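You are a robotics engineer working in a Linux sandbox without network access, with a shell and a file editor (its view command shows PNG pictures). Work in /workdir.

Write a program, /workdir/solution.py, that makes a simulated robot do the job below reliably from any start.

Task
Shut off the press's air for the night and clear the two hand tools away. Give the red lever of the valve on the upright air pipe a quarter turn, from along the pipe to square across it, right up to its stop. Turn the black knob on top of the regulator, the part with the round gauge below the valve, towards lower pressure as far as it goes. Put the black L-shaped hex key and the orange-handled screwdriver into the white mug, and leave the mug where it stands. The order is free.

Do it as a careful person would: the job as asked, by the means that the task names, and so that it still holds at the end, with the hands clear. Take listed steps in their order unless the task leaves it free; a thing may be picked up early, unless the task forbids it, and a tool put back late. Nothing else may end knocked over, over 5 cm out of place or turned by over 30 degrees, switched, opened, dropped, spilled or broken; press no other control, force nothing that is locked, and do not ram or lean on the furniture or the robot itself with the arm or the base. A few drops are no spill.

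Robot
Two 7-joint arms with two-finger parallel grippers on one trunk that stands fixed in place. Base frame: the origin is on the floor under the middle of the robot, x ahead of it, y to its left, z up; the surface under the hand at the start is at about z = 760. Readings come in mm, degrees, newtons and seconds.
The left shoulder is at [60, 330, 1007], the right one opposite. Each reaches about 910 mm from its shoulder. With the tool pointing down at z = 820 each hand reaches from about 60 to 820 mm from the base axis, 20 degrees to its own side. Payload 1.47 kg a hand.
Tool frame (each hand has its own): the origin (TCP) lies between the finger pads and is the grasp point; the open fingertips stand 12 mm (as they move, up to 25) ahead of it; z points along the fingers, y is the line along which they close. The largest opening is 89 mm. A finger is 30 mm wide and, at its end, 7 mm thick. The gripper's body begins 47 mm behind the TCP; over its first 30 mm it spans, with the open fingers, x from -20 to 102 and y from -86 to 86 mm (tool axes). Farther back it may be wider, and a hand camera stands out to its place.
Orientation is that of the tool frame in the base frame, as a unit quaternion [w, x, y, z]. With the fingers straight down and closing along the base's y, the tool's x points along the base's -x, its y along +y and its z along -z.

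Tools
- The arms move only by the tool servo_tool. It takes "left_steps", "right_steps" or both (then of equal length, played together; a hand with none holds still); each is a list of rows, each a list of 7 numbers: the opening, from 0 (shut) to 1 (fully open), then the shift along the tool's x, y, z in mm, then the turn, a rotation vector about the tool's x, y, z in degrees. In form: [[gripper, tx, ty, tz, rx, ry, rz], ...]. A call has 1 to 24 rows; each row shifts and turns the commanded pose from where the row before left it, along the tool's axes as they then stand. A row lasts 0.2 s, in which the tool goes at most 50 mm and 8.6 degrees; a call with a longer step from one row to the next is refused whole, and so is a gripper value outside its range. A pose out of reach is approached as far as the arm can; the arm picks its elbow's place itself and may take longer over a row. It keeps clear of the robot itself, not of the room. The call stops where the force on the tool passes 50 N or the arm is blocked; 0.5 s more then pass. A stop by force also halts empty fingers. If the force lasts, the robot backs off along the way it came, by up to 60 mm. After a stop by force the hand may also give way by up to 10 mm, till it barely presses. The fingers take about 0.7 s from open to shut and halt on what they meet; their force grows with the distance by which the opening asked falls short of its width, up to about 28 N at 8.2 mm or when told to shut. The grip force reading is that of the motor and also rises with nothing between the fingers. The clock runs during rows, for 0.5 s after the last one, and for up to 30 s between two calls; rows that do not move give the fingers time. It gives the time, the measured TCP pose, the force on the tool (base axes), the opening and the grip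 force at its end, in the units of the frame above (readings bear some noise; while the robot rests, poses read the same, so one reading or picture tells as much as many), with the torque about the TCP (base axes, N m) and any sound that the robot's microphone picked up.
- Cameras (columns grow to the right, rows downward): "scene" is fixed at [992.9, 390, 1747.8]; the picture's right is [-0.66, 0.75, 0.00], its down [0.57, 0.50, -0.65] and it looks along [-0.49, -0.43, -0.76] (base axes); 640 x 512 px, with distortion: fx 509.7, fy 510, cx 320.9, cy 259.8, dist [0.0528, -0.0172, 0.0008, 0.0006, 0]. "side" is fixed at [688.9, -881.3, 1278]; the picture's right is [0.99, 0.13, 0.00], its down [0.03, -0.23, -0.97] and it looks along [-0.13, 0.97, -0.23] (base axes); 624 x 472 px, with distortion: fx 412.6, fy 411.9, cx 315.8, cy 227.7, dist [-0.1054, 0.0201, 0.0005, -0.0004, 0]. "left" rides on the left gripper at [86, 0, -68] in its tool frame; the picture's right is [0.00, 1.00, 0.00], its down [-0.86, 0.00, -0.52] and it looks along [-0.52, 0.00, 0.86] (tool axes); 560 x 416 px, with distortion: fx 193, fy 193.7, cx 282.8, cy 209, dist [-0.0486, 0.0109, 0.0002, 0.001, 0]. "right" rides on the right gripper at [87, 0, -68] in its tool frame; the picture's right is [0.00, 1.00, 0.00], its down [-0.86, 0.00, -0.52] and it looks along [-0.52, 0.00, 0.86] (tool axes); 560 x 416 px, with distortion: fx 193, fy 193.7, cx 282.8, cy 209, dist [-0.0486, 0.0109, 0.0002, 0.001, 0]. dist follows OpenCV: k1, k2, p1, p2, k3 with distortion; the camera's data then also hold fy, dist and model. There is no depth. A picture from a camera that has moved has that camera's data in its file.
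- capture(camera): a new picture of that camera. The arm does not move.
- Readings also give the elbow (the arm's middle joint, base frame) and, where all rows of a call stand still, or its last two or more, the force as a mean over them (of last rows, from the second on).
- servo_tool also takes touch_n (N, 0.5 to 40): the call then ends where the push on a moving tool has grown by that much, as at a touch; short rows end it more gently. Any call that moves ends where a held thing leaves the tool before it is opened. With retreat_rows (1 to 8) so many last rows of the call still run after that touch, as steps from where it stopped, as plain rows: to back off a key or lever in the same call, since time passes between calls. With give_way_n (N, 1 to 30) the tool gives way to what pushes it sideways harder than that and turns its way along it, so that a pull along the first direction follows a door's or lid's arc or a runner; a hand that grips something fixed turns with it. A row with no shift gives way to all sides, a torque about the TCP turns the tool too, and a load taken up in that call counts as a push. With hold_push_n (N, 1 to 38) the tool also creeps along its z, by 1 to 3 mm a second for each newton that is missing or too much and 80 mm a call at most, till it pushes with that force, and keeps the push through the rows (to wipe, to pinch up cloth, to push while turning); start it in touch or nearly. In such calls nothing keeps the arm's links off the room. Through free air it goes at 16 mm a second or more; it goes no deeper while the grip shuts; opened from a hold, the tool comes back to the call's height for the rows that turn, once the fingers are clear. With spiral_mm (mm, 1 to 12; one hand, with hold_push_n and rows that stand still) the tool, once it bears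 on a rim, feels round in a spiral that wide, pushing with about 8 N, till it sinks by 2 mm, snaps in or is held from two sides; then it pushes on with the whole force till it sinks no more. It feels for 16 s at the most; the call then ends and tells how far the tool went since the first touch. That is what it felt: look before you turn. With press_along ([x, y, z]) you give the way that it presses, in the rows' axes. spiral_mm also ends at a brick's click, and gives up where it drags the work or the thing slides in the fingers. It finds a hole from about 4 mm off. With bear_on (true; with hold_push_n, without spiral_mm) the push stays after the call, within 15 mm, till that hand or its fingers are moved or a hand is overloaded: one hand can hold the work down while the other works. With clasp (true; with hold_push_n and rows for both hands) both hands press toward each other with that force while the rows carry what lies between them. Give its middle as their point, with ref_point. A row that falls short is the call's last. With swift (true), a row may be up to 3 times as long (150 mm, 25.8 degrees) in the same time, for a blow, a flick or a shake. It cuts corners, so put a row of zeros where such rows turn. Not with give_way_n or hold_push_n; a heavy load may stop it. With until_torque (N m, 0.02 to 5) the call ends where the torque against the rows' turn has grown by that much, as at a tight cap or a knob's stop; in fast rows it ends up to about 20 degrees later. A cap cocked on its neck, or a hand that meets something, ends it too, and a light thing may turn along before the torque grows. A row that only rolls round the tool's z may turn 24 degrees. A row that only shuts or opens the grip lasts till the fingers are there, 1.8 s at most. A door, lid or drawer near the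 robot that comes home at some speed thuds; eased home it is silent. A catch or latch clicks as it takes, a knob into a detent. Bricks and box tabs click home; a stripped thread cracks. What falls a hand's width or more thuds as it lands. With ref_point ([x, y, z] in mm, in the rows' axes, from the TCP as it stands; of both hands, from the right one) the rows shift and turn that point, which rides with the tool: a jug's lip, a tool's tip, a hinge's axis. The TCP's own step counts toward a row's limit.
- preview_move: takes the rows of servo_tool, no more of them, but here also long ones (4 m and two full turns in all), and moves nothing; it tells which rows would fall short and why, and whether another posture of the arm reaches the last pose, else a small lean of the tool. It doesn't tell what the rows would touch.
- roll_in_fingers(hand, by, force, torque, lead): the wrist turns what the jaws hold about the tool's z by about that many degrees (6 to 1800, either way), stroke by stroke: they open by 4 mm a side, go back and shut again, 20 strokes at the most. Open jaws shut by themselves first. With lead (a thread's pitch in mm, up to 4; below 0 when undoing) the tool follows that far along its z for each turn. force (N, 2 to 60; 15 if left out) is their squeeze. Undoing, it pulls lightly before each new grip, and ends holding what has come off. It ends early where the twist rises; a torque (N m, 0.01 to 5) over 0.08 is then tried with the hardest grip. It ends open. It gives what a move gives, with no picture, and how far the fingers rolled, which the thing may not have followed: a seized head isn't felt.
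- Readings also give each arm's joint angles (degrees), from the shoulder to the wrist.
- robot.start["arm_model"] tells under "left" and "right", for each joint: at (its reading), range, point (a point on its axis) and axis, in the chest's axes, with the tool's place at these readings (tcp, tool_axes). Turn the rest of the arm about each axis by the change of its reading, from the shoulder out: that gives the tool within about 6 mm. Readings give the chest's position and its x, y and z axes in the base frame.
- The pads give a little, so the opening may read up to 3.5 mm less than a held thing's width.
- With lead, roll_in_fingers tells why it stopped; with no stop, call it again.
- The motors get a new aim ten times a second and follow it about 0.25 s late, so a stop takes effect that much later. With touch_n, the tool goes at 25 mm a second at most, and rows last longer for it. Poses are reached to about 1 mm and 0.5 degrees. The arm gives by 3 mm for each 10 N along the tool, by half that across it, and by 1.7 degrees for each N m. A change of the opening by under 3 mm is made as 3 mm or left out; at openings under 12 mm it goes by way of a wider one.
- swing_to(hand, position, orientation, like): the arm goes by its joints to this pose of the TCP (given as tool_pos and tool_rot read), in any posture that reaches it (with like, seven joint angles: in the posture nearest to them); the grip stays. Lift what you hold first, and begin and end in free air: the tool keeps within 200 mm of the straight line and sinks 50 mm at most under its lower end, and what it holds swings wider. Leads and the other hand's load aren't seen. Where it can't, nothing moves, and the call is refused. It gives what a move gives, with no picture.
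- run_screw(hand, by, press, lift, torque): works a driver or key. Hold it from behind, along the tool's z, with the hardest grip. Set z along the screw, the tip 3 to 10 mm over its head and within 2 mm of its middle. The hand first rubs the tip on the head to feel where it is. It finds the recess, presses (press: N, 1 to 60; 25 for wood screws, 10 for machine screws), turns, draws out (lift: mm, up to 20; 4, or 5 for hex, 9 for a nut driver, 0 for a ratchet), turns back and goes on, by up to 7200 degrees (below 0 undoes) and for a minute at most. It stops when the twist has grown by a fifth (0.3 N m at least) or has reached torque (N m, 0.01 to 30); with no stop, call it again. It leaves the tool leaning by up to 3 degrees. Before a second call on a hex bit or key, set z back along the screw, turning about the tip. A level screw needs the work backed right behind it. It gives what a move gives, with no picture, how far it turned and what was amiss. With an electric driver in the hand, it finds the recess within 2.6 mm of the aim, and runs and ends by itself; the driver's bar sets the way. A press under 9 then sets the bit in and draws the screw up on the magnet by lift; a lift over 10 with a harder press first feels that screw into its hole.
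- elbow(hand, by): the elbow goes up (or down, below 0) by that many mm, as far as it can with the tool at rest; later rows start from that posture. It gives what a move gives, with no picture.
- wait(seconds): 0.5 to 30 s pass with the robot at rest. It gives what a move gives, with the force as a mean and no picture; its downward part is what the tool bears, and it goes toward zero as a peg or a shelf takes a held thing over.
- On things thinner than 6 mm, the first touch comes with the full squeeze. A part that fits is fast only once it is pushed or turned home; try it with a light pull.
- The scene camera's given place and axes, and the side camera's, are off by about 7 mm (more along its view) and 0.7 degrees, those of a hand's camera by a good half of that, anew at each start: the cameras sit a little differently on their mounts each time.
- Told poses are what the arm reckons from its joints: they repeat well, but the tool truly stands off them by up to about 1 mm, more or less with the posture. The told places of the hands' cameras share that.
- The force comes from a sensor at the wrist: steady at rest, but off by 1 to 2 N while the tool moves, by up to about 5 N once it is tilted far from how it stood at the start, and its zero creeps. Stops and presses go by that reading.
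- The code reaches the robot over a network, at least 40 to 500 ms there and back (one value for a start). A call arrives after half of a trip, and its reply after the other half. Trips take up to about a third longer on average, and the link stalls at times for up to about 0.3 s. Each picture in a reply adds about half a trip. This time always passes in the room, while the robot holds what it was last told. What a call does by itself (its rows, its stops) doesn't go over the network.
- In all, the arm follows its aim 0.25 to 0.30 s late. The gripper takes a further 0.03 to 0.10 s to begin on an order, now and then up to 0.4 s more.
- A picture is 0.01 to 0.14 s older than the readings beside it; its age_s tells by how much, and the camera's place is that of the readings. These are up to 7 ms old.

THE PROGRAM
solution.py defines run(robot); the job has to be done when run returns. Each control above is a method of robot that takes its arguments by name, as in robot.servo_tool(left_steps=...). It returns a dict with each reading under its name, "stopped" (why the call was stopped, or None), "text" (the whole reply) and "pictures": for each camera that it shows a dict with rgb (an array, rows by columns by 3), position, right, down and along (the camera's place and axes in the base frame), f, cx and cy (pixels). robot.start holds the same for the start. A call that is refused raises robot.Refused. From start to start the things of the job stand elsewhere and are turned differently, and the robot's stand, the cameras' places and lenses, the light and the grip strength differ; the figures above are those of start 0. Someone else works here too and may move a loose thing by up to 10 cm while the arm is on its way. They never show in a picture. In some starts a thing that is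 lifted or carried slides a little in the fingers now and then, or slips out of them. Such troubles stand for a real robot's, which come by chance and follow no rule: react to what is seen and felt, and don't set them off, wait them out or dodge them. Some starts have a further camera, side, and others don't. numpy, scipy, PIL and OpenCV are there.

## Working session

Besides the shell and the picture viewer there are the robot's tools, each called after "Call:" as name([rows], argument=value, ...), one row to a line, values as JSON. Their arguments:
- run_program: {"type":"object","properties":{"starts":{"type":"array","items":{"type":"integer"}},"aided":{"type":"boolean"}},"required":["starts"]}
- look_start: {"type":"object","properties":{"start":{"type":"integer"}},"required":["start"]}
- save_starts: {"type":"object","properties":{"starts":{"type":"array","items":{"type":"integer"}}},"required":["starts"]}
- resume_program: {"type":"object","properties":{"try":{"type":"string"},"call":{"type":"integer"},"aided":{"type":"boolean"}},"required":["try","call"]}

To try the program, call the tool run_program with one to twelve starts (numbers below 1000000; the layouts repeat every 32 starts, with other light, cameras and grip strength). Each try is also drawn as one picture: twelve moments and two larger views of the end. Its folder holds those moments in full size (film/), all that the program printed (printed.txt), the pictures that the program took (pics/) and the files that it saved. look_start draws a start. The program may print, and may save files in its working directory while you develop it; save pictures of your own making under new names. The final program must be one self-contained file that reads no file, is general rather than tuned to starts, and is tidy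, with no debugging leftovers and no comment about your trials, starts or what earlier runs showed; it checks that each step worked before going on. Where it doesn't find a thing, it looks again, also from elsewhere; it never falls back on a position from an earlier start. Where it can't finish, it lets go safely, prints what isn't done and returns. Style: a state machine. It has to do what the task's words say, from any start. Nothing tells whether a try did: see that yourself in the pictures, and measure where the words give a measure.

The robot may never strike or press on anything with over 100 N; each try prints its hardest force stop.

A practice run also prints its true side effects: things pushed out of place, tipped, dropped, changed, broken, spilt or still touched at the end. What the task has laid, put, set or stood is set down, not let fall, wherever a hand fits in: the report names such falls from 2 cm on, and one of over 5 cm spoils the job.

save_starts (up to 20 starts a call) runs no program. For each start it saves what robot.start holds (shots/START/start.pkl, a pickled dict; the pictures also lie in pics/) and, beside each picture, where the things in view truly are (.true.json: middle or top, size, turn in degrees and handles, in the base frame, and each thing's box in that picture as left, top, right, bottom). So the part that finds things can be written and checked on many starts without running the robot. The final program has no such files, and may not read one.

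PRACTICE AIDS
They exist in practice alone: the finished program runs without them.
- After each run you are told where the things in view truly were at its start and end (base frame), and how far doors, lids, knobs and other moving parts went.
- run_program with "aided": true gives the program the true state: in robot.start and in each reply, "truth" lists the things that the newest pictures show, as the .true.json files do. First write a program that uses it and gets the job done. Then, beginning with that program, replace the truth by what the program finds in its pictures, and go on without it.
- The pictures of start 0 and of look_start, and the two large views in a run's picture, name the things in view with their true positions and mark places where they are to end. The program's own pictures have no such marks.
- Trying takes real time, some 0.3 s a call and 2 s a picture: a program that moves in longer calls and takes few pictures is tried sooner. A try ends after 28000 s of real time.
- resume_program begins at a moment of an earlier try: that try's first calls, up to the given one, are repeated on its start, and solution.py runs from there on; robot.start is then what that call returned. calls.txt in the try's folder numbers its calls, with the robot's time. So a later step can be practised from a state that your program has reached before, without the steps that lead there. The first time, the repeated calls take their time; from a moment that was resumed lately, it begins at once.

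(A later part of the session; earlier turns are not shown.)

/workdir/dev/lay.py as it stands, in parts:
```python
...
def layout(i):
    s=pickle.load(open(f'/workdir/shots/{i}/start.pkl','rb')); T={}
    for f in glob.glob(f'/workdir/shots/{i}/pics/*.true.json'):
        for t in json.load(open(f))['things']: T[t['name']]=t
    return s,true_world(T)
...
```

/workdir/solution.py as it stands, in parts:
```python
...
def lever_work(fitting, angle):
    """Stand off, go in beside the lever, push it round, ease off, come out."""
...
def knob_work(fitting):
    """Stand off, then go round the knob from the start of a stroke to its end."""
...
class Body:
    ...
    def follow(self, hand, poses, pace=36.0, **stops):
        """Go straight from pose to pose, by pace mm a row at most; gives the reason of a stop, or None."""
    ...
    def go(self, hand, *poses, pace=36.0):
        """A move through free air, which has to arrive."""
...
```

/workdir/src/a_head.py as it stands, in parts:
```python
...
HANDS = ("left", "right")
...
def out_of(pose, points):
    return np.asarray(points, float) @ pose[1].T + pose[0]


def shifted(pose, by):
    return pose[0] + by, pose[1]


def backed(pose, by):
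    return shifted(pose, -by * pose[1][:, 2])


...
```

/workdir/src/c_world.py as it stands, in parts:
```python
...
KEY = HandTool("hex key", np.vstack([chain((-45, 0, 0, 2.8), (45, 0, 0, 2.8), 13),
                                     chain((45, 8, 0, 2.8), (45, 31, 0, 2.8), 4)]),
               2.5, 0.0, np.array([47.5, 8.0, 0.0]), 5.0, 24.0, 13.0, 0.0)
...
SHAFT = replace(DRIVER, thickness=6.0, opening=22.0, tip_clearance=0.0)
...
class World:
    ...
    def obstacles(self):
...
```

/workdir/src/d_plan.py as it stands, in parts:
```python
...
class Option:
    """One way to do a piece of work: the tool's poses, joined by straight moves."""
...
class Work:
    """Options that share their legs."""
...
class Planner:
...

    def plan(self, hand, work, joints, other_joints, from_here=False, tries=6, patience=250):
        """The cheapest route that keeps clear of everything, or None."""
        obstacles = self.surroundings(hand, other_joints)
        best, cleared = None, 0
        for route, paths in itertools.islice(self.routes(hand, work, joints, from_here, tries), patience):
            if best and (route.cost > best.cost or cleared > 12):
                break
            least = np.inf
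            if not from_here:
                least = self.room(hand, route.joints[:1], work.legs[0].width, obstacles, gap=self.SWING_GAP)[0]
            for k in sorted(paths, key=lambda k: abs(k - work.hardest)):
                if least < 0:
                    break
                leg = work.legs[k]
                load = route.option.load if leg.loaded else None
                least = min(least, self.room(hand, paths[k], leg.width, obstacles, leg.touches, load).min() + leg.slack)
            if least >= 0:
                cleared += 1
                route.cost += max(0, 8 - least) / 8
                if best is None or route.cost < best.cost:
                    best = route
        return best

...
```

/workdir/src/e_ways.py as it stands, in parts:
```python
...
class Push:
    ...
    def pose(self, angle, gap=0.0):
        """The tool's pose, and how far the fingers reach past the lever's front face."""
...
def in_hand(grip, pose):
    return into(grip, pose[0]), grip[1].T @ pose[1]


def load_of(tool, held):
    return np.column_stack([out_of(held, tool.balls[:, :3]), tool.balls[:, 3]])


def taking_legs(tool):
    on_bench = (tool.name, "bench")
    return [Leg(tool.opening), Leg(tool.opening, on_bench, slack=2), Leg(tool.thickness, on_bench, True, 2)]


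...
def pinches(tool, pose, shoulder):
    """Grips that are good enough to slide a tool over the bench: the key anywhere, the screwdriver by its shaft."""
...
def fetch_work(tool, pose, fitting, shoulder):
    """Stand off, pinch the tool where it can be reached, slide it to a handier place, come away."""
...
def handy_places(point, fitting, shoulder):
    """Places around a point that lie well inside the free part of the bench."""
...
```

```bash
cd /workdir && cat src/e_ways.py src/f_body.py
```

```text
# ---------------------------------------------------------------- ways to do the work

SHUT_FINGERS = np.vstack([chain((x, 7 * side, tip_reach(0)), (x, 12 * side, tip_reach(0) - 36), 37)
                          for x in (-15, 15) for side in (-1, 1)])


@dataclass
class Push:
    """How the shut fingers lie against the lever's trailing side; they roll with it and bear on its far end."""
    fitting: tuple
    radius: float
    attitude: np.ndarray     # of the tool at the lever's stop

    def pose(self, angle, gap=0.0):
        """The tool's pose, and how far the fingers reach past the lever's front face."""
        lever = lever_pose(self.fitting, angle)
        R = self.attitude @ turn(Z, 86 - angle)
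        edges = SHUT_FINGERS @ R.T @ lever[1]
        x = 11 - edges[:, 0].max()
        beside = edges[np.abs(edges[:, 0] + x) <= SLEEVE_HALF[0] + 0.5]
        if not len(beside):
            beside = edges
        y = -SLEEVE_HALF[1] - gap - beside[:, 1].max()
        tips = edges[::37]
        reach = tips[tips[:, 1] > tips[:, 1].max() - 3, 0].max() + x + SLEEVE_HALF[0]
        return (out_of(lever, (x, y, self.radius - tips[:, 2].mean())), R), reach


def lever_work(fitting, angle):
    """Stand off, go in beside the lever, push it round, ease off, come out."""
    options = []
    for yaw, pitch, radius, roll in itertools.product(range(-30, 31, 10), (-12, 0, 12), (90, 76), (0, 90, -90)):
        push = Push(fitting, radius, fitting[1] @ aimed(yaw, pitch) @ turn(Z, roll))
        arc, reaches = zip(*(push.pose(a) for a in np.linspace(angle, 96, 7)))
        if min(reaches) > 9:
            first, last = push.pose(angle, 8)[0], push.pose(90, 8)[0]
            poses = [backed(first, 90), first, *arc[1:], last, backed(last, 90)]
            cost = (15 - min(reaches)) / 4 + (abs(yaw) + abs(pitch)) / 40 + (90 - radius) / 10 + (roll == 0)
            options.append(Option(poses, cost, detail=push))
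    return Work(options, [Leg(0)] + [Leg(0, ("lever",), slack=2)] * 9, hardest=2)


KNOB_OPENING = 52.0


def knob_work(fitting):
    """Stand off, then go round the knob from the start of a stroke to its end."""
    centre = out_of(fitting, KNOB + 22.5 * Z)
    options = []
    for middle, stroke, pitch, ahead in itertools.product(range(-48, 49, 6), (54, 38, 24, 14), (12, 4, 20), (11, 16)):
        grips = [backed((centre, fitting[1] @ aimed(middle + part * stroke, pitch)), ahead) for part in (-0.5, 0, 0.5)]
        cost = 80 / stroke + abs(pitch - 12) / 16 + (ahead - 11) / 5
        options.append(Option([backed(grips[0], 80), *grips], cost, detail=(stroke, ahead)))
    return Work(options, [Leg(KNOB_OPENING)] + [Leg(KNOB_OPENING, ("knob",), slack=2)] * 3, hardest=2)


def pinch(tool, point, along, pitch, roll=0.0, camera_behind=True):
    """The pose for taking a lying bar: the fingers aim at the point and lean along the bar by pitch."""
    along = unit(along * (1, 1, 0))
    R = turn(along, roll) @ turn(np.cross(along, Z), pitch) @ axes(-Z, -along if camera_behind else along)
    lowest = (np.vstack([tip_corners(tool.thickness), tip_corners(tool.opening)]) @ R.T)[:, 2].min()
    height = BENCH + tool.tip_clearance - lowest
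    return point + R[:, 2] * (height - point[2]) / R[2, 2], R


def grips(tool, pose):
    """Grips by the end that stays on top in the mug, each with its cost."""
    along = pose[1][:, 0]
    if tool is KEY:
        return [(pinch(KEY, out_of(pose, (x, 0, 0)), along, pitch), cost)
                for x, pitch, cost in ((-42, 0, 0), (-37, 4, 0.7), (-42, -4, 0.5))]
    return [(pinch(DRIVER, out_of(pose, (-57 + pitch / 5, 0, 0)), along, pitch, roll, pitch < 20),
             abs(pitch) / 20 + abs(roll) / 10)
            for pitch, roll in itertools.product((0, 12, 24, 34, -12, -24), (0, 9, -9, 16, -16))]


def placings(tool, held, mug):
    """Ways to stand a tool, held at this pose in the hand, in the mug.

    Each is the poses over the mug, in it and drawn back, with its cost. The foot goes towards the
    wall under the hand, so that the tool already leans much as it will when it is let go.
    """
    foot = out_of(held, tool.foot)
    upright = axes(-held[1][:, 0], Z).T
    stances = ((19, 12, 12), (13, 4, 12)) if tool is KEY else ((27, 28, 0),)
    for yaw, (lean, aside, gap) in itertools.product(range(0, 360, 20), stances):
        R = turn(Z, yaw) @ turn(Y, lean) @ upright
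        inside = (np.array([*mug[:2], MUG_FLOOR + gap + 2]) - aside * heading(yaw) - R @ foot, R)
        over = shifted(inside, (MUG_RIM + 22 - MUG_FLOOR - gap) * Z + max(0, 2 * aside - 22) * heading(yaw))
        away = unit(Z - R[:, 2]) if tool is KEY else -R[:, 2]
        yield [over, inside, shifted(inside, 85 * away)], abs(lean - 20) / 20


def placing_legs(tool):
    return [Leg(tool.thickness, (tool.name,), True), Leg(tool.thickness, (tool.name,), True, 2),
            Leg(tool.release, (tool.name,), slack=1)]


def in_hand(grip, pose):
    return into(grip, pose[0]), grip[1].T @ pose[1]


def load_of(tool, held):
    return np.column_stack([out_of(held, tool.balls[:, :3]), tool.balls[:, 3]])


def taking_legs(tool):
    on_bench = (tool.name, "bench")
    return [Leg(tool.opening), Leg(tool.opening, on_bench, slack=2), Leg(tool.thickness, on_bench, True, 2)]


def pick_work(tool, pose, mug):
    """Stand off, take the tool, lift it, and stand it in the mug."""
    options = []
    for grip, cost in grips(tool, pose):
        held = in_hand(grip, pose)
        taking = [backed(grip, 80), grip, shifted(grip, 120 * Z)]
        options += [Option(taking + poses, cost + more, load_of(tool, held), held)
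                    for poses, more in placings(tool, held, mug)]
    return Work(options, taking_legs(tool) + placing_legs(tool), hardest=1)


def place_work(tool, held, mug):
    options = [Option(poses, cost, load_of(tool, held)) for poses, cost in placings(tool, held, mug)]
    return Work(options, placing_legs(tool), hardest=1)


def pinches(tool, pose, shoulder):
    """Grips that are good enough to slide a tool over the bench: the key anywhere, the screwdriver by its shaft."""
    if tool is KEY:
        part, spots = KEY, [((x, 0, 0), X) for x in (-32, 0, 26)] + [((45, 22, 0), Y)]
        leans = [(pitch, 0, skew) for pitch in (0, 15, 28, 38, 48, 57) for skew in (0, 20, -20)[:1 + 2 * (pitch > 30)]]
    else:
        part, spots = SHAFT, [((x, 0, 0), X) for x in (30, 55, 80)]
        leans = [(pitch, roll, 0) for pitch in (0, 15, 28, 38, 48) for roll in (0, 12, -12, 22, -22)]
    for (spot, line), way, (pitch, roll, skew) in itertools.product(spots, (1, -1), leans):
        along = turn(Z, skew) @ pose[1] @ line * way
        if not pitch or along @ (pose[0] - shoulder) > 0:
            ahead = (15 / np.cos(np.radians(pitch)) - 5) * (pitch > 0)
            yield (pinch(part, out_of(pose, spot) + ahead * along, along, pitch, roll, camera_behind=False),
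                   pitch / 30 + abs(roll) / 10 + abs(skew) / 20)


def fetch_work(tool, pose, fitting, shoulder):
    """Stand off, pinch the tool where it can be reached, slide it to a handier place, come away."""
    options = []
    for grip, cost in pinches(tool, pose, shoulder):
        held = in_hand(grip, pose)
        for goal in handy_places(pose[0], fitting, shoulder):
            slid = shifted(grip, goal - pose[0] + Z)
            more = np.linalg.norm(goal - pose[0]) / 300 + max(0, np.linalg.norm((goal - shoulder)[:2]) - 560) / 40
            options.append(Option([backed(grip, 70), grip, slid, shifted(backed(slid, 50), 40 * Z)],
                                  cost + more, load_of(tool, held), held))
    legs = taking_legs(tool if tool is KEY else SHAFT)
    return Work(options, legs + [legs[1]], hardest=1)


def handy_places(point, fitting, shoulder):
    """Places around a point that lie well inside the free part of the bench."""
    for distance, yaw in itertools.product((110, 180, 260), range(0, 360, 24)):
        place = point + distance * heading(yaw)
        x, y, _ = into(fitting, place)
        nearer = np.linalg.norm(place - shoulder) < max(640, np.linalg.norm(point - shoulder) - 30)
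        if -500 < x < -90 and -280 < y < 50 and nearer:
            yield place


def look_work(target, distances, downs, yaws):
    """Poses from which the hand's camera looks at the target; the first of each list is liked best."""
    options = []
    for (i, distance), (j, down), yaw in itertools.product(enumerate(distances), enumerate(downs), yaws):
        R = aimed(yaw, down - CAMERA_TILT)
        camera = target - distance * aimed(yaw, down)[:, 2]
        options.append(Option([(camera - R @ CAMERA_AT, R)], (i + j) / 2 + abs(yaw - np.mean(yaws)) / 60))
    return Work(options, [Leg(WIDEST)])
# ---------------------------------------------------------------- moving

def other(hand):
    return HANDS[hand == "left"]


class Body:
    """The robot's moves and readings."""

    def __init__(self, robot, planner):
        self.robot, self.planner, self.reading = robot, planner, robot.start
        self.aim = {hand: self.pose(hand) for hand in HANDS}
        self.asked = {hand: self.width(hand) for hand in HANDS}

    def pose(self, hand):
        w, x, y, z = self.reading[f"{hand}_tool_rot"]
        return np.array(self.reading[f"{hand}_tool_pos"], float), Rotation.from_quat([x, y, z, w]).as_matrix()

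    def joints(self, hand):
        return np.array(self.reading[f"{hand}_joint angles"], float)

    def width(self, hand):
        return self.reading[f"{hand}_width"]

    def force(self, hand):
        return np.array(self.reading[f"{hand}_ft_force"], float)

    def servo(self, hand, steps, **stops):
        """Play rows of shifts and turns; gives the reason why they were stopped, or None."""
        opening = float(np.clip(self.asked[hand] / WIDEST, 0, 1))
        rows = [[opening, *map(float, step)] for step in steps]
        try:
            self.reading = self.robot.servo_tool(**{f"{hand}_steps": rows}, **stops)
        except self.robot.Refused as refusal:
            raise Setback(f"a move was refused ({refusal})") from refusal
        if self.reading["stopped"]:
            self.aim[hand] = self.pose(hand)
        return self.reading["stopped"]

    def follow(self, hand, poses, pace=36.0, **stops):
        """Go straight from pose to pose, by pace mm a row at most; gives the reason of a stop, or None."""
        steps, (point, R) = [], self.aim[hand]
        for goal in poses:
            shift, spin = goal[0] - point, rotvec(R.T @ goal[1])
            count = int(np.ceil(max(1, np.linalg.norm(shift) / pace, np.degrees(np.linalg.norm(spin)) * 5 / pace)))
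            for _ in range(count):
                step = [*(shift @ R / count), *np.degrees(spin / count)]
                point, R = point + shift / count, R @ Rotation.from_rotvec(spin / count).as_matrix()
                steps.append((step, (point, R)))
        for first in range(0, len(steps), 24):
            part = steps[first:first + 24]
            self.aim[hand] = part[-1][1]
            stopped = self.servo(hand, [step for step, _ in part], **stops)
            if stopped:
                return stopped
        return None

    def go(self, hand, *poses, pace=36.0):
        """A move through free air, which has to arrive."""
        stopped = self.follow(hand, poses, pace)
        if stopped:
            raise Setback(f"the {hand} hand was stopped on its way ({stopped})")
        point, R = self.pose(hand)
        if np.linalg.norm(point - poses[-1][0]) > 7 or np.linalg.norm(rotvec(R.T @ poses[-1][1])) > 0.06:
            self.aim[hand] = point, R
            raise Setback(f"the {hand} hand fell short")

    def grip(self, hand, width):
        """Set the fingers' opening; gives the opening that they come to."""
        if abs(width - self.asked[hand]) > 0.5 or abs(width - self.width(hand)) > 3:
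            self.asked[hand] = width
            self.servo(hand, [np.zeros(6)])
        return self.width(hand)

    def swing(self, hand, goal):
        """Go by the joints to a posture, in short hops along a path that keeps clear of the room."""
        arm = self.planner.arms[hand]
        for _ in range(4):
            if np.abs(self.joints(hand) - goal).max() < 1.5:
                return
            path = self.planner.swing_path(hand, self.joints(hand), goal, self.width(hand), self.joints(other(hand)))
            if path is None:
                break
            if all(self.hop(hand, q) for q in self.hops(arm, self.joints(hand), path)):
                return
        raise Setback(f"the {hand} arm found no way to swing")

    def hops(self, arm, first, path):
        for last in path:
            heights = arm.forward(chain(first, last, 9))[0][:, 2]
            if np.abs(last - first).max() > 50 or heights.min() < heights[[0, -1]].min() - 20:
                yield from self.hops(arm, first, [(first + last) / 2, last])
            else:
                yield last
            first = last

    def hop(self, hand, q):
        """One swing; tells whether the arm came to that posture."""
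        point, R = self.planner.arms[hand].pose(q)
        x, y, z, w = Rotation.from_matrix(R).as_quat().tolist()
        try:
            self.reading = self.robot.swing_to(hand=hand, position=point.tolist(), orientation=[w, x, y, z],
                                               like=q.tolist())
        except self.robot.Refused:
            return False
        self.aim[hand] = self.pose(hand) if self.reading["stopped"] else (point, R)
        if self.reading["stopped"]:
            raise Setback(f"the {hand} arm was stopped in a swing ({self.reading['stopped']})")
        return np.abs(self.joints(hand) - q).max() < 15

    def park(self, hand):
        arm = self.planner.arms[hand]
        if np.abs(self.joints(hand) - arm.parked).max() > 15:
            self.swing(hand, arm.parked)

    def best_route(self, work):
        """The cheapest route of either hand, with the other one parked; work may depend on the hand."""
        routes = [self.planner.plan(hand, work(hand) if callable(work) else work, self.joints(hand),
                                    self.planner.arms[other(hand)].parked) for hand in HANDS]
        return min(filter(None, routes), key=lambda route: route.cost, default=None)

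    def begin(self, route, width):
        """Bring the route's hand to its first pose, and the other one out of the way."""
        self.park(other(route.hand))
        self.swing(route.hand, route.joints[0])
        self.grip(route.hand, width)

    def route_from_here(self, hand, work):
        return self.planner.plan(hand, work, self.joints(hand), self.joints(other(hand)), from_here=True)
```

```bash
cd /workdir && cat aided/*.py; cat dev/lay.py dev/p1.py dev/d0.py
```

```text
# ---------------------------------------------------------------- aided eyes (development only)
import pickle

class Eyes:
    def __init__(self, robot, body, world):
        self.robot, self.body, self.world = robot, body, world
        self.T = {t['name']: t for t in robot.start['truth']}
        self.n = 0

    def shot(self, camera, tag):
        r = self.robot.capture(camera=camera)
        for t in r['truth']:
            self.T[t['name']] = t
        self.n += 1
        rd = {k: v for k, v in self.body.reading.items() if k not in ('pictures', 'text', 'truth')}
        pickle.dump((r['pictures'][camera], rd, dict(self.T), [t['name'] for t in r['truth']]), open(f'{self.n:02d}_{tag}.pkl', 'wb'))
        return r

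    def fitting(self):
        v = self.T['red air valve']; ax = -unit(v['axis']); p = np.array(v['pivot']) + 29 * ax
        return standing(p[0], p[1], bearing(ax))

    def mug(self):
        m = self.T['mug']
        return (np.array(m['centre']) - 18.5 * heading(m['yaw']))[:2]

    def tool(self, tool):
        if tool is KEY:
            k = self.T['hex key']; c = np.array(k['centre']) - 15.3 * heading(k['yaw'] + 90)
            return lying(KEY, c[0], c[1], k['yaw'])
        d = self.T['cross screwdriver']
        return lying(DRIVER, d['centre'][0], d['centre'][1], d['yaw'])

    def truth(self, tool):
        return self.T['hex key' if tool is KEY else 'cross screwdriver']

class Job:
    def __init__(self, robot):
        self.world = World()
        self.planner = Planner(robot.start, self.world)
        self.body = Body(robot, self.planner)
        self.eyes = Eyes(robot, self.body, self.world); self.seen = {}

    def log(self, hand, *a):
        r = self.body.reading
        for t in r.get('truth', []):
            if t['name'] in ('hex key', 'cross screwdriver', 'mug') and np.abs(np.array(t['centre']) - self.seen.get(t['name'], np.zeros(3))).max() > 2:
                self.seen[t['name']] = np.array(t['centre']); print('      moved', t['name'], t['centre'], t['yaw'], t['tilt'])
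        print(f"t={r['time_s']:.0f}", *a, '|', hand, r[hand + '_tool_pos'], 'F', r[hand + '_ft_force'], 'T', r[hand + '_torque'], 'w', r[hand + '_width'], r[hand + '_finger_force'], (r['stopped'] or '')[:70], r.get('sound', ''))

    def look(self, target, distances, downs, yaws, tag):
        route = self.body.best_route(look_work(target, distances, downs, yaws))
        if route is None:
            print('no look', tag); return
        self.body.begin(route, WIDEST)
        self.eyes.shot(route.hand, tag)
        return route.hand

    def survey(self):
        w = self.world
        w.fitting = self.eyes.fitting(); w.mug = self.eyes.mug()
        for tool in (KEY, DRIVER): w.on_bench[tool.name] = self.eyes.tool(tool)
        yaw = bearing(w.fitting[1][:, 0])
        for x, y in ((-430, -130), (-240, -230), (-240, 0)):
            self.look(out_of(w.fitting, (x, y, BENCH)), (370, 330), (90, 80), yaw + np.arange(-30, 31, 15), 'survey')

    def valve(self):
        w, b = self.world, self.body
        yaw = bearing(w.fitting[1][:, 0])
        self.look(out_of(w.fitting, (-20, -45, 1020)), (300, 260), (22, 30), yaw + np.arange(-20, 21, 10), 'fitting')
        route = b.best_route(lever_work(w.fitting, 0)); hand = route.hand
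        b.begin(route, WIDEST); self.eyes.shot(hand, 'lever0'); b.grip(hand, 0)
        route = b.route_from_here(hand, lever_work(w.fitting, 0))
        poses, push = route.option.poses, route.option.detail
        b.go(hand, poses[0], backed(poses[1], 25))
        b.follow(hand, [poses[1]], touch_n=5); self.log(hand, 'beside', push.radius)
        def angle():
            return min(np.arange(0, 105, 0.5), key=lambda a: np.linalg.norm(push.pose(a)[0][0] - b.pose(hand)[0]))
        a, lag = 0.0, np.zeros(3)
        for k in range(30):
            goal = a + (12 if 8 < a < 76 else 5.5)
            lever = lever_pose(w.fitting, goal)
            st = b.follow(hand, [shifted(push.pose(goal)[0], lever[1] @ lag)], 25)
            before, a = a, angle()
            lag = (b.aim[hand][0] - b.pose(hand)[0]) @ lever[1]
            self.log(hand, 'arc', goal, a, lag.round(1))
            if st or a > 100 or (a > 80 and a - before < 1.5): break
        eased = shifted(b.pose(hand), -7 * lever[1][:, 1])
        b.go(hand, eased); b.go(hand, backed(eased, 90)); w.lever = 90
        b.grip(hand, WIDEST); self.eyes.shot(hand, 'lever1'); print('LEVER', self.eyes.T['red air valve']['now'])

    def knob(self):
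        w, b = self.world, self.body
        route = b.best_route(knob_work(w.fitting)); hand = route.hand
        b.begin(route, WIDEST); self.eyes.shot(hand, 'knob0'); b.grip(hand, KNOB_OPENING)
        route = b.route_from_here(hand, knob_work(w.fitting))
        poses, (stroke, ahead) = route.option.poses, route.option.detail
        b.go(hand, poses[0], backed(poses[1], 45))
        b.follow(hand, [poses[1]], touch_n=5); self.log(hand, 'round knob', stroke, ahead)
        stops = total = 0
        while stops < 2 and total < 420:
            b.grip(hand, 0); self.log(hand, 'gripped')
            R0 = b.pose(hand)[1]; n = int(np.ceil(stroke / 3))
            b.aim[hand] = poses[3]
            st = b.servo(hand, [[0, 0, 0, *(Z @ poses[1][1] * stroke / n)]] * n, ref_point=[0, 0, ahead], until_torque=0.3)
            went = np.degrees(rotvec(b.pose(hand)[1] @ R0.T)[2]); total += went
            self.log(hand, 'stroke', round(went))
            stops = stops + 1 if st else 0
            if st:
                b.servo(hand, [[0, 0, 0, *(Z @ poses[1][1] * 3)]] * 2, ref_point=[0, 0, ahead]); b.aim[hand] = b.pose(hand); self.log(hand, 'nudge')
            b.grip(hand, KNOB_OPENING)
            b.go(hand, *(poses[2:0:-1] if went > stroke / 2 else poses[1:2]))
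        b.go(hand, poses[0]); b.grip(hand, WIDEST); self.eyes.shot(hand, 'knob1'); print('KNOB', self.eyes.T['pressure knob']['now'])

    def fetch(self, tool):
        w, b = self.world, self.body
        work = lambda hand: fetch_work(tool, w.on_bench[tool.name], w.fitting, self.planner.arms[hand].shoulder)
        route = b.best_route(work); hand = route.hand
        part = tool if tool is KEY else SHAFT
        b.begin(route, WIDEST); self.eyes.shot(hand, 'fetch0' + tool.name[:3]); w.on_bench[tool.name] = self.eyes.tool(tool)
        route = b.route_from_here(hand, work(hand))
        if route is None: raise Setback('no fetch from here')
        poses = route.option.poses
        self.take(hand, part, poses)
        up = (b.pose(hand)[0][2] - poses[1][0][2] + 2) * Z; b.follow(hand, [shifted(poses[1], up)]); st = b.follow(hand, [shifted(poses[2], up)], 16); self.log(hand, 'slid')
        b.grip(hand, part.opening); b.go(hand, poses[3]); b.grip(hand, WIDEST)
        self.eyes.shot(hand, 'fetch1' + tool.name[:3]); print('fetched', self.eyes.truth(tool)['centre'])

    def take(self, hand, tool, poses):
        b = self.body
        b.grip(hand, tool.opening)
        b.go(hand, poses[0], backed(poses[1], 16 if tool is not DRIVER else 34))
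        if tool is not DRIVER:
            b.follow(hand, [poses[1], shifted(poses[1], -4 * Z)], 3, touch_n=4); self.log(hand, 'down', (b.pose(hand)[0] - poses[1][0]).round(1))
            b.follow(hand, [shifted(b.aim[hand], -7 * Z)], 4); self.log(hand, 'pressed', (b.pose(hand)[0] - poses[1][0]).round(1))
        else:
            b.follow(hand, [poses[1]], touch_n=4); self.log(hand, 'down', (b.pose(hand)[0] - poses[1][0]).round(1))
        b.grip(hand, 0); self.log(hand, 'shut')

    def inhand(self, hand, tool, held, tag):
        self.eyes.shot(hand, tag + tool.name[:3])
        t = self.eyes.truth(tool); P = self.body.pose(hand)
        print('   inhand', tag, into(P, t['centre']).round(1), 'want', out_of(held, (0, 15.3, 0) if tool is KEY else (0, 0, 0)).round(1), 'handle', into(P, t['handles'][0]).round(1), t.get('tilt'))

    def put(self, tool):
        w, b = self.world, self.body
        w.on_bench[tool.name] = self.eyes.tool(tool); w.mug = self.eyes.mug()
        route = b.best_route(pick_work(tool, w.on_bench[tool.name], w.mug))
        if route is None:
            self.fetch(tool); return False
        hand = route.hand; self.eyes.shot('scene', 'scenepick' + tool.name[:3])
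        b.begin(route, WIDEST); self.eyes.shot(hand, 'pick' + tool.name[:3]); w.on_bench[tool.name] = self.eyes.tool(tool); w.mug = self.eyes.mug()
        route = b.route_from_here(hand, pick_work(tool, w.on_bench[tool.name], w.mug))
        if route is None: raise Setback('no pick from here')
        poses, held = route.option.poses, route.option.detail
        self.take(hand, tool, poses)
        st = b.follow(hand, [poses[2]], 20); self.log(hand, 'lifted'); self.inhand(hand, tool, held, 'lifted')
        if st or b.width(hand) < 1: b.grip(hand, WIDEST); raise Setback('lost')
        st = b.follow(hand, [poses[3]], 25); self.log(hand, 'over'); self.inhand(hand, tool, held, 'over')
        self.eyes.shot('scene', 'sceneover' + tool.name[:3])
        if st or b.width(hand) < 1: b.grip(hand, WIDEST); raise Setback('lost')
        w.mug = self.eyes.mug(); del w.on_bench[tool.name]
        route = b.route_from_here(hand, place_work(tool, held, w.mug))
        poses = route.option.poses
        b.go(hand, poses[0])
        b.follow(hand, [shifted(poses[1], (0 if tool is KEY else -6) * Z)], touch_n=3); self.log(hand, 'inside', (b.pose(hand)[0] - poses[1][0]).round(1)); self.inhand(hand, tool, held, 'inside')
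        b.grip(hand, tool.release); self.log(hand, 'released')
        b.go(hand, poses[2], pace=20); w.in_mug.add(tool.name)
        self.look(np.array([*w.mug, MUG_RIM]), (260, 300), (90, 80), np.arange(-90, 91, 15), 'mug' + tool.name[:3])
        t = self.eyes.truth(tool); print('PUT', t['centre'], t['tilt'], t['foot_top_z'])
        return True


def run(robot):
    job = Job(robot)
    job.survey()
    for step in (job.valve, job.knob):
        try: step()
        except Setback as s: print('SETBACK', s); return
    for tool in (KEY, DRIVER):
        for k in range(5):
            try:
                if job.put(tool): break
            except Setback as s:
                print('SETBACK', s); job.eyes.shot('scene', 'setback')
    for hand in HANDS: job.body.park(hand)
    print('.' * 1500)
import sys,glob,json,pickle,time
src=''.join(open(f).read() for f in sorted(glob.glob('/workdir/src/*.py')))
exec(compile(src,'solution','exec'),globals())
def layout(i):
    s=pickle.load(open(f'/workdir/shots/{i}/start.pkl','rb')); T={}
    for f in glob.glob(f'/workdir/shots/{i}/pics/*.true.json'):
        for t in json.load(open(f))['things']: T[t['name']]=t
    return s,true_world(T)
def true_world(T):
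    w=World()
    v=T['red air valve']; ax=-unit(v['axis']); p=np.array(v['pivot'])+29*ax
    w.fitting=standing(p[0],p[1],bearing(ax))
    m=T['mug']; w.mug=(np.array(m['centre'])-18.5*heading(m['yaw']))[:2]; w.mug_yaw=m['yaw']
    k=T['hex key']; c=np.array(k['centre'])-15.3*heading(k['yaw']+90); w.on_bench[KEY.name]=lying(KEY,c[0],c[1],k['yaw'])
    d=T['cross screwdriver']; w.on_bench[DRIVER.name]=lying(DRIVER,d['centre'][0],d['centre'][1],d['yaw'])
    return w
from lay import *
what=sys.argv[1].split(','); ids=[int(a) for a in sys.argv[2:]] or range(32)
for i in ids:
    s,w=layout(i); P=Planner(s,w); line=f'{i:2d}'; w.lever=90
    for tool in (KEY,DRIVER):
        if tool is DRIVER: w.on_bench.pop(KEY.name)
        for k in range(4):
            t=time.time(); pose=w.on_bench[tool.name]
            rs=[P.plan(h,pick_work(tool,pose,w.mug),P.arms[h].parked,P.arms[h].parked) for h in HANDS]
            line+=f' | {tool.name[:3]} '+' '.join('  - ' if r is None else f'{r.cost:4.1f}' for r in rs)+f' {time.time()-t:.0f}s'
            if any(rs): break
            t=time.time()
            rs=[P.plan(h,wk,P.arms[h].parked,P.arms[h].parked) for h in HANDS for wk in [fetch_work(tool,pose,w.fitting,P.arms[h].shoulder)] if wk.options]
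            rs=[r for r in rs if r]
            if not rs: line+=' NO FETCH'; break
            r=min(rs,key=lambda r:r.cost); g=r.option.poses
            w.on_bench[tool.name]=shifted(pose,(g[2][0]-g[1][0])*(1,1,0))
            line+=f' fetch {r.hand[0]} p{np.degrees(np.arccos(-g[1][1][2,2])):.0f} {pose[0][:2].round()}->{w.on_bench[tool.name][0][:2].round()} {time.time()-t:.0f}s'
    print(line,flush=True)
import numpy as np, pickle, time
from scipy.spatial.transform import Rotation as Rot
def unit(v):
    v=np.asarray(v,float); return v/np.linalg.norm(v)
def rot(axis,deg): return Rot.from_rotvec(unit(axis)*np.radians(deg)).as_matrix()
def q2R(q): return Rot.from_quat([q[1],q[2],q[3],q[0]]).as_matrix()
def R2q(R):
    x,y,z,w=Rot.from_matrix(R).as_quat(); return [float(w),float(x),float(y),float(z)]
def frame(z,x):
    z=unit(z); x=np.asarray(x,float); x=unit(x-z*(x@z)); return np.column_stack([x,np.cross(z,x),z])
class B:
    def __init__(s,robot):
        s.r=robot; s.last=robot.start; s.g={h:robot.start[h+'_width']/89 for h in('left','right')}; s.log=[]
    def pose(s,h): return np.array(s.last[h+'_tool_pos']),q2R(s.last[h+'_tool_rot'])
    def rows(s,h,p,R,g,mm=40,deg=8,frm=None):
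        p0,R0=frm or s.pose(h)
        rv=Rot.from_matrix(R0.T@R).as_rotvec()
        n=int(max(1,np.ceil(np.linalg.norm(p-p0)/mm),np.ceil(np.degrees(np.linalg.norm(rv))/deg)))
        out=[];Rk=R0
        for i in range(n):
            out.append([float(g),*map(float,Rk.T@(p-p0)/n),*map(float,np.degrees(rv)/n)])
            Rk=Rk@Rot.from_rotvec(rv/n).as_matrix()
        return out
    def go(s,h,p,R=None,g=None,mm=40,deg=8,**kw):
        p=np.array(p,float)
        if R is None: R=s.pose(h)[1]
        if g is not None: s.g[h]=g
        rows=s.rows(h,p,R,min(1,s.g[h]),mm,deg)
        for i in range(0,len(rows),24):
            t=time.time()
            s.last=s.r.servo_tool(**{h+'_steps':rows[i:i+24]},**kw)
            s.show(h,'go')
            if s.last['stopped']: break
        return s.last
    def show(s,h,tag=''):
        l=s.last
        print(tag,h,'t',l['time_s'],l[h+'_tool_pos'],'q',l[h+'_joint angles'],'F',l[h+'_ft_force'],'T',l[h+'_torque'],'w',l[h+'_width'],l[h+'_finger_force'],l['stopped'],list(l.get('pictures',{})))
    def cap(s,c,name):
        r=s.r.capture(camera=c)
        pickle.dump((r['pictures'][c],{k:v for k,v in s.last.items() if k!='pictures'}),open(name+'.pkl','wb'))
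        return r
class Arm:
    def __init__(s,start,h):
        m=start['arm_model'][h]
        C=np.array(start['chest axes']).T; c=np.array(start['chest position'])
        s.at=np.array(m['at']); s.lim=np.array(m['range'])
        s.pt=np.array(m['point'])@C.T+c; s.ax=np.array([unit(a) for a in m['axis']])@C.T
        s.tcp=C@np.array(m['tcp'])+c; s.R=C@np.array(m['tool_axes']).T
    def fk(s,q):
        R=np.eye(3);t=np.zeros(3);P=[];A=[]
        for i in range(7):
            P.append(R@s.pt[i]+t);A.append(R@s.ax[i])
            Ri=rot(s.ax[i],q[i]-s.at[i]); t=R@(s.pt[i]-Ri@s.pt[i])+t; R=R@Ri
        return R@s.tcp+t,R@s.R,np.array(P),np.array(A)
    def ik(s,p,R,q):
        q=np.array(q,float)
        for it in range(200):
            p0,R0,P,A=s.fk(q)
            e=np.r_[(p-p0)/200,Rot.from_matrix(R@R0.T).as_rotvec()]
            if np.linalg.norm(e)<1e-4: return q
            J=np.vstack([np.cross(A,p0-P).T/200,A.T])
            d=J.T@np.linalg.solve(J@J.T+1e-3*np.eye(6),e)
            d*=min(1,0.3/np.abs(d).max())
            q=np.clip(q+np.degrees(d),s.lim[:,0],s.lim[:,1])
import cv2
def proj(c,P):
    P=np.atleast_2d(np.asarray(P,float))-c['position']
    X=P@np.array([c['right'],c['down'],c['along']]).T
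    x=X[:,0]/X[:,2];y=X[:,1]/X[:,2]
    k1,k2,p1,p2,k3=c.get('dist',[0]*5); r2=x*x+y*y; k=1+k1*r2+k2*r2*r2+k3*r2**3
    return np.c_[c['f']*(x*k+2*p1*x*y+p2*(r2+2*x*x))+c['cx'],c.get('fy',c['f'])*(y*k+p1*(r2+2*y*y)+2*p2*x*y)+c['cy']]
def ortho(c,o,u,v,ur,vr,s=1.0):
    U,V=np.meshgrid(np.arange(ur[0],ur[1],1/s),np.arange(vr[0],vr[1],1/s))
    P=np.asarray(o)+U.reshape(-1,1)*np.asarray(u)+V.reshape(-1,1)*np.asarray(v)
    m=proj(c,P).astype(np.float32).reshape(*U.shape,2)
    return cv2.remap(c['rgb'],m[...,0],m[...,1],cv2.INTER_CUBIC)
def grid(im,ur,vr,s,step=20):
    im=im.copy(); ov=im.copy()
    for u in range(int(np.ceil(ur[0]/step))*step,int(ur[1]),step):
        x=int((u-ur[0])*s); cv2.line(ov,(x,0),(x,im.shape[0]),(255,255,0) if u==0 else (0,255,255),1); cv2.putText(im,str(u),(x+1,10),0,0.33,(255,255,0))
    for v in range(int(np.ceil(vr[0]/step))*step,int(vr[1]),step):
        y=int((v-vr[0])*s); cv2.line(ov,(0,y),(im.shape[1],y),(255,255,0) if v==0 else (0,255,255),1); cv2.putText(im,str(v),(0,y-1),0,0.33,(255,255,0))
    return cv2.addWeighted(im,0.75,ov,0.25,0)
def gam(im,g=0.6): return (255*(im/255.)**g).astype(np.uint8)
def save(n,im): cv2.imwrite('/workdir/v/'+n+'.png',im[...,::-1])
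```

```bash
cd /workdir && export OMP_NUM_THREADS=1 && cat > dev/map.py <<'E'
from lay import *
ims=[]
for i in map(int,sys.argv[1:]):
    s,w=layout(i)
    im=np.full((700,800,3),255,np.uint8)
    def px(p): return (int(400-p[1]*0.7),int(700-p[0]*0.7))
    for name,d in w.obstacles():
        if name in('bench',): continue
        g=np.stack(np.meshgrid(np.arange(700),np.arange(800),indexing='ij'),-1).reshape(-1,2)
        for z in (765,830):
            P=np.c_[(700-g[:,0])/0.7,(400-g[:,1])/0.7,np.full(len(g),z)]
            m=(d(P)<0).reshape(700,800); im[m]=(im[m]*0.6).astype(np.uint8)
    for sh in ((60,330),(60,-330)):
        cv2.circle(im,px(sh),int(560*.7),(0,0,255)); cv2.circle(im,px(sh),int(640*.7),(0,200,0))
    cv2.polylines(im,[np.array([px(out_of(w.fitting,(x,y,0))) for x,y in ((-635,148),(100,148),(100,-900),(-635,-900))])],True,(255,0,0))
    cv2.putText(im,str(i),(10,30),0,1,(0,0,0))
    ims.append(im)
cv2.imwrite('/workdir/v/map.png',np.hstack(ims))
E
cd dev && python map.py 2 17 && python p1.py x 2 17
```

```text
 2 | hex   -    -  0s NO FETCH | scr  3.6  3.9 1s
17 | hex   -    -  0s NO FETCH | scr  2.8   -  1s
```

View /workdir/v/map.png

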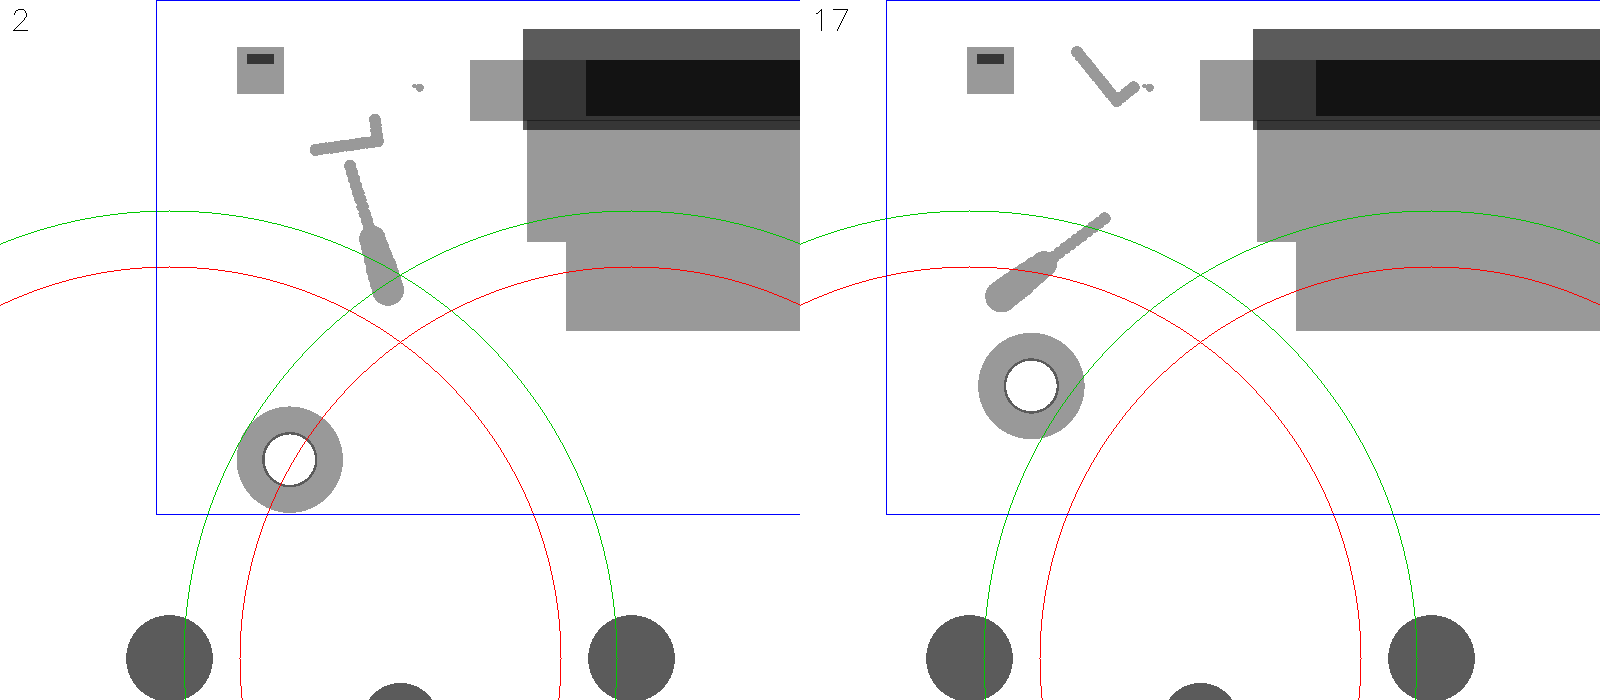

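```bash
cd /workdir && export OMP_NUM_THREADS=1 && python - <<'E'
s=open('src/e_ways.py').read()
old=s[s.index('def fetch_work'):s.index('def handy_places')]
new='''def fetch_work(tool, pose, fitting, shoulder, lift):
    """Stand off, pinch the tool where it can be reached, take it to a handier place at that lift, come away."""
    options = []
    for grip, cost in pinches(tool, pose, shoulder):
        held = in_hand(grip, pose)
        for goal in handy_places(pose[0], fitting, shoulder):
            there = shifted(grip, goal - pose[0])
            more = np.linalg.norm(goal - pose[0]) / 300 + max(0, np.linalg.norm((goal - shoulder)[:2]) - 560) / 40
            poses = [backed(grip, 70), grip, shifted(grip, lift * Z), shifted(there, lift * Z), there,
                     shifted(backed(there, 50), 40 * Z)]
            options.append(Option(poses, cost + more, load_of(tool, held), held))
    off, taking, carrying = taking_legs(tool if tool is KEY else SHAFT)
    return Work(options, [off, taking, carrying, carrying, carrying, taking], hardest=1)


'''
s=s.replace(old,new)
open('src/e_ways.py','w').write(s)
s=open('dev/p1.py').read()
s=s.replace("rs=[P.plan(h,wk,P.arms[h].parked,P.arms[h].parked) for h in HANDS for wk in [fetch_work(tool,pose,w.fitting,P.arms[h].shoulder)] if wk.options]\n            rs=[r for r in rs if r]",
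"""for lift in (1,25,45):
                rs=[P.plan(h,wk,P.arms[h].parked,P.arms[h].parked,patience=2000) for h in HANDS for wk in [fetch_work(tool,pose,w.fitting,P.arms[h].shoulder,lift)] if wk.options]
                rs=[r for r in rs if r]
                if rs: break""").replace("g[2][0]-g[1][0]","g[4][0]-g[1][0]").replace("fetch {r.hand[0]}","fetch{lift} {r.hand[0]}")
open('dev/p1.py','w').write(s)
E
cd dev && python p1.py x 2 17 28 30 21 12 15 11 23 26
```

```text
 2 | hex   -    -  0s fetch1 l p38 [793.  77.]->[703. 233.] 5s | hex  3.4   -  0s | scr  3.6  3.9 2s
17 | hex   -    -  0s fetch1 l p57 [891. 148.]->[715. 110.] 1s | hex  5.1   -  0s | scr  3.4   -  1s
28 | hex   -    -  0s fetch1 l p28 [794.  77.]->[583. 229.] 2s | hex  3.6   -  0s | scr  3.0  2.6 1s
30 | hex   -    -  0s fetch1 l p57 [788.  47.]->[578. 200.] 1s | hex  4.9   -  1s | scr  2.6  3.0 2s
21 | hex   -    -  0s fetch1 l p38 [778.  21.]->[524.  75.] 1s | hex  1.8  4.2 0s | scr  4.9  2.8 2s
12 | hex   -    -  0s fetch1 l p15 [750.  51.]->[574.  89.] 2s | hex  3.1  3.7 1s | scr  3.4  3.3 2s
15 | hex   -    -  0s fetch1 l p15 [766.  58.]->[512.   4.] 1s | hex  2.6  4.8 2s | scr  3.3  3.9 3s
11 | hex   -    -  0s fetch1 r p0 [686. -38.]->[509.  -1.] 1s | hex  3.3  2.6 1s | scr   -    -  0s fetch1 l p22 [806.  12.]->[552.  66.] 1s | scr  3.2  3.6 2s
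23 | hex  3.0   -  0s | scr   -    -  0s fetch1 r p15 [748. -88.]->[ 602. -194.] 4s | scr  6.3  2.9 1s
26 | hex  2.7  5.1 1s | scr   -    -  2s fetch1 l p38 [799.   7.]->[589. 160.] 1s | scr  3.5  4.0 1s
```

```bash
cd /workdir && export OMP_NUM_THREADS=1 && sed -i 's/tries=6, patience=250/tries=6, patience=1500/' src/d_plan.py && cat > dev/p2.py <<'E'
from lay import *
for i in range(32):
    s,w=layout(i); P=Planner(s,w); line=f'{i:2d}'
    for f in (lambda: lever_work(w.fitting,0), lambda: knob_work(w.fitting)):
        t=time.time(); wk=f()
        rs=[P.plan(h,wk,P.arms[h].parked,P.arms[h].parked) for h in HANDS]
        line+=' | '+' '.join('  - ' if r is None else f'{r.cost:4.1f} '+str(getattr(r.option.detail,'radius',r.option.detail)) for r in rs)+f' {time.time()-t:.0f}s'
        w.lever=90
    print(line,flush=True)
E
cd dev && python p2.py; cd .. && python - <<'E'
s=open('aided/h_job.py').read()
s=s.replace("self.planner.arms[hand].shoulder)","self.planner.arms[hand].shoulder, 1)")
s=s.replace("st = b.follow(hand, [shifted(poses[2], up)], 16)","st = b.follow(hand, [shifted(poses[4], up)], 16)").replace("b.grip(hand, part.opening); b.go(hand, poses[3])","b.grip(hand, part.opening); b.go(hand, poses[5])")
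open('aided/h_job.py','w').write(s)
E
cat src/[a-f]*.py aided/*.py > solution.py
```

```text
 0 |  2.8 90  4.3 90 0s |  6.4 (24, 11)  5.1 (38, 11) 1s
 1 |  2.8 90  4.3 90 0s |  6.4 (24, 11)  5.1 (38, 11) 1s
 2 |  2.9 90   -  0s |  5.7 (38, 11)   -  0s
 3 |  2.8 90  4.3 90 0s |  6.8 (24, 11)  5.1 (38, 11) 1s
 4 |  2.8 90  4.3 90 0s |  6.8 (24, 11)  5.1 (38, 11) 1s
 5 |  2.8 90  4.3 90 0s |  6.4 (24, 11)  5.1 (38, 11) 1s
 6 |   -   3.4 90 0s |   -   5.5 (38, 11) 0s
 7 |  2.8 90  4.3 90 0s |  6.4 (24, 11)  5.1 (38, 11) 1s
 8 |  2.9 90   -  0s |  5.7 (38, 11)   -  0s
 9 |  2.8 90  4.3 90 0s |  6.4 (24, 11)  5.1 (38, 11) 1s
10 |  2.7 90   -  0s |  5.3 (38, 11)   -  0s
11 |  2.8 90   -  0s |  5.2 (38, 11)   -  0s
12 |  2.8 90   -  0s |  5.2 (38, 11)   -  0s
13 |  2.8 90  4.3 90 0s |  6.4 (24, 11)  5.1 (38, 11) 1s
14 |  2.8 90  4.3 90 0s |  6.8 (24, 11)  5.1 (38, 11) 1s
15 |  2.8 90   -  0s |  5.9 (38, 11)  5.2 (38, 11) 1s
16 |  2.8 90   -  0s |  5.2 (38, 11)   -  0s
17 |  2.9 90   -  0s |  5.3 (54, 11)   -  0s
18 |  3.0 90   -  0s |  7.6 (24, 16)  6.9 (38, 11) 0s
19 |  2.8 90  4.3 90 0s |  6.4 (24, 11)  5.1 (38, 11) 1s
20 |  2.8 90   -  0s |  5.2 (38, 11)   -  0s
21 |  2.8 90  4.3 90 0s |  6.4 (24, 11)  5.1 (38, 11) 1s
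22 |  2.8 90  4.3 90 0s |  6.4 (24, 11)  5.1 (38, 11) 1s
23 |  2.8 90  4.3 90 0s |  6.4 (24, 11)  5.1 (38, 11) 1s
24 |  2.8 90   -  0s |  5.9 (38, 11)  5.2 (38, 11) 1s
25 |  4.1 90  6.3 76 0s |   -   5.7 (54, 11) 0s
26 |  2.9 90   -  0s |  5.7 (38, 11)   -  0s
27 |  3.0 90  3.1 90 0s |  8.6 (24, 16)  4.7 (54, 11) 1s
28 |  2.9 90   -  0s |  5.7 (38, 11)   -  0s
29 |  2.8 90  4.3 90 0s |  6.8 (24, 11)  5.1 (38, 11) 1s
30 |  2.8 90   -  0s |  5.8 (38, 11)  5.7 (38, 11) 1s
31 |  2.8 90  4.3 90 0s |  6.8 (24, 11)  5.1 (38, 11) 1s
```

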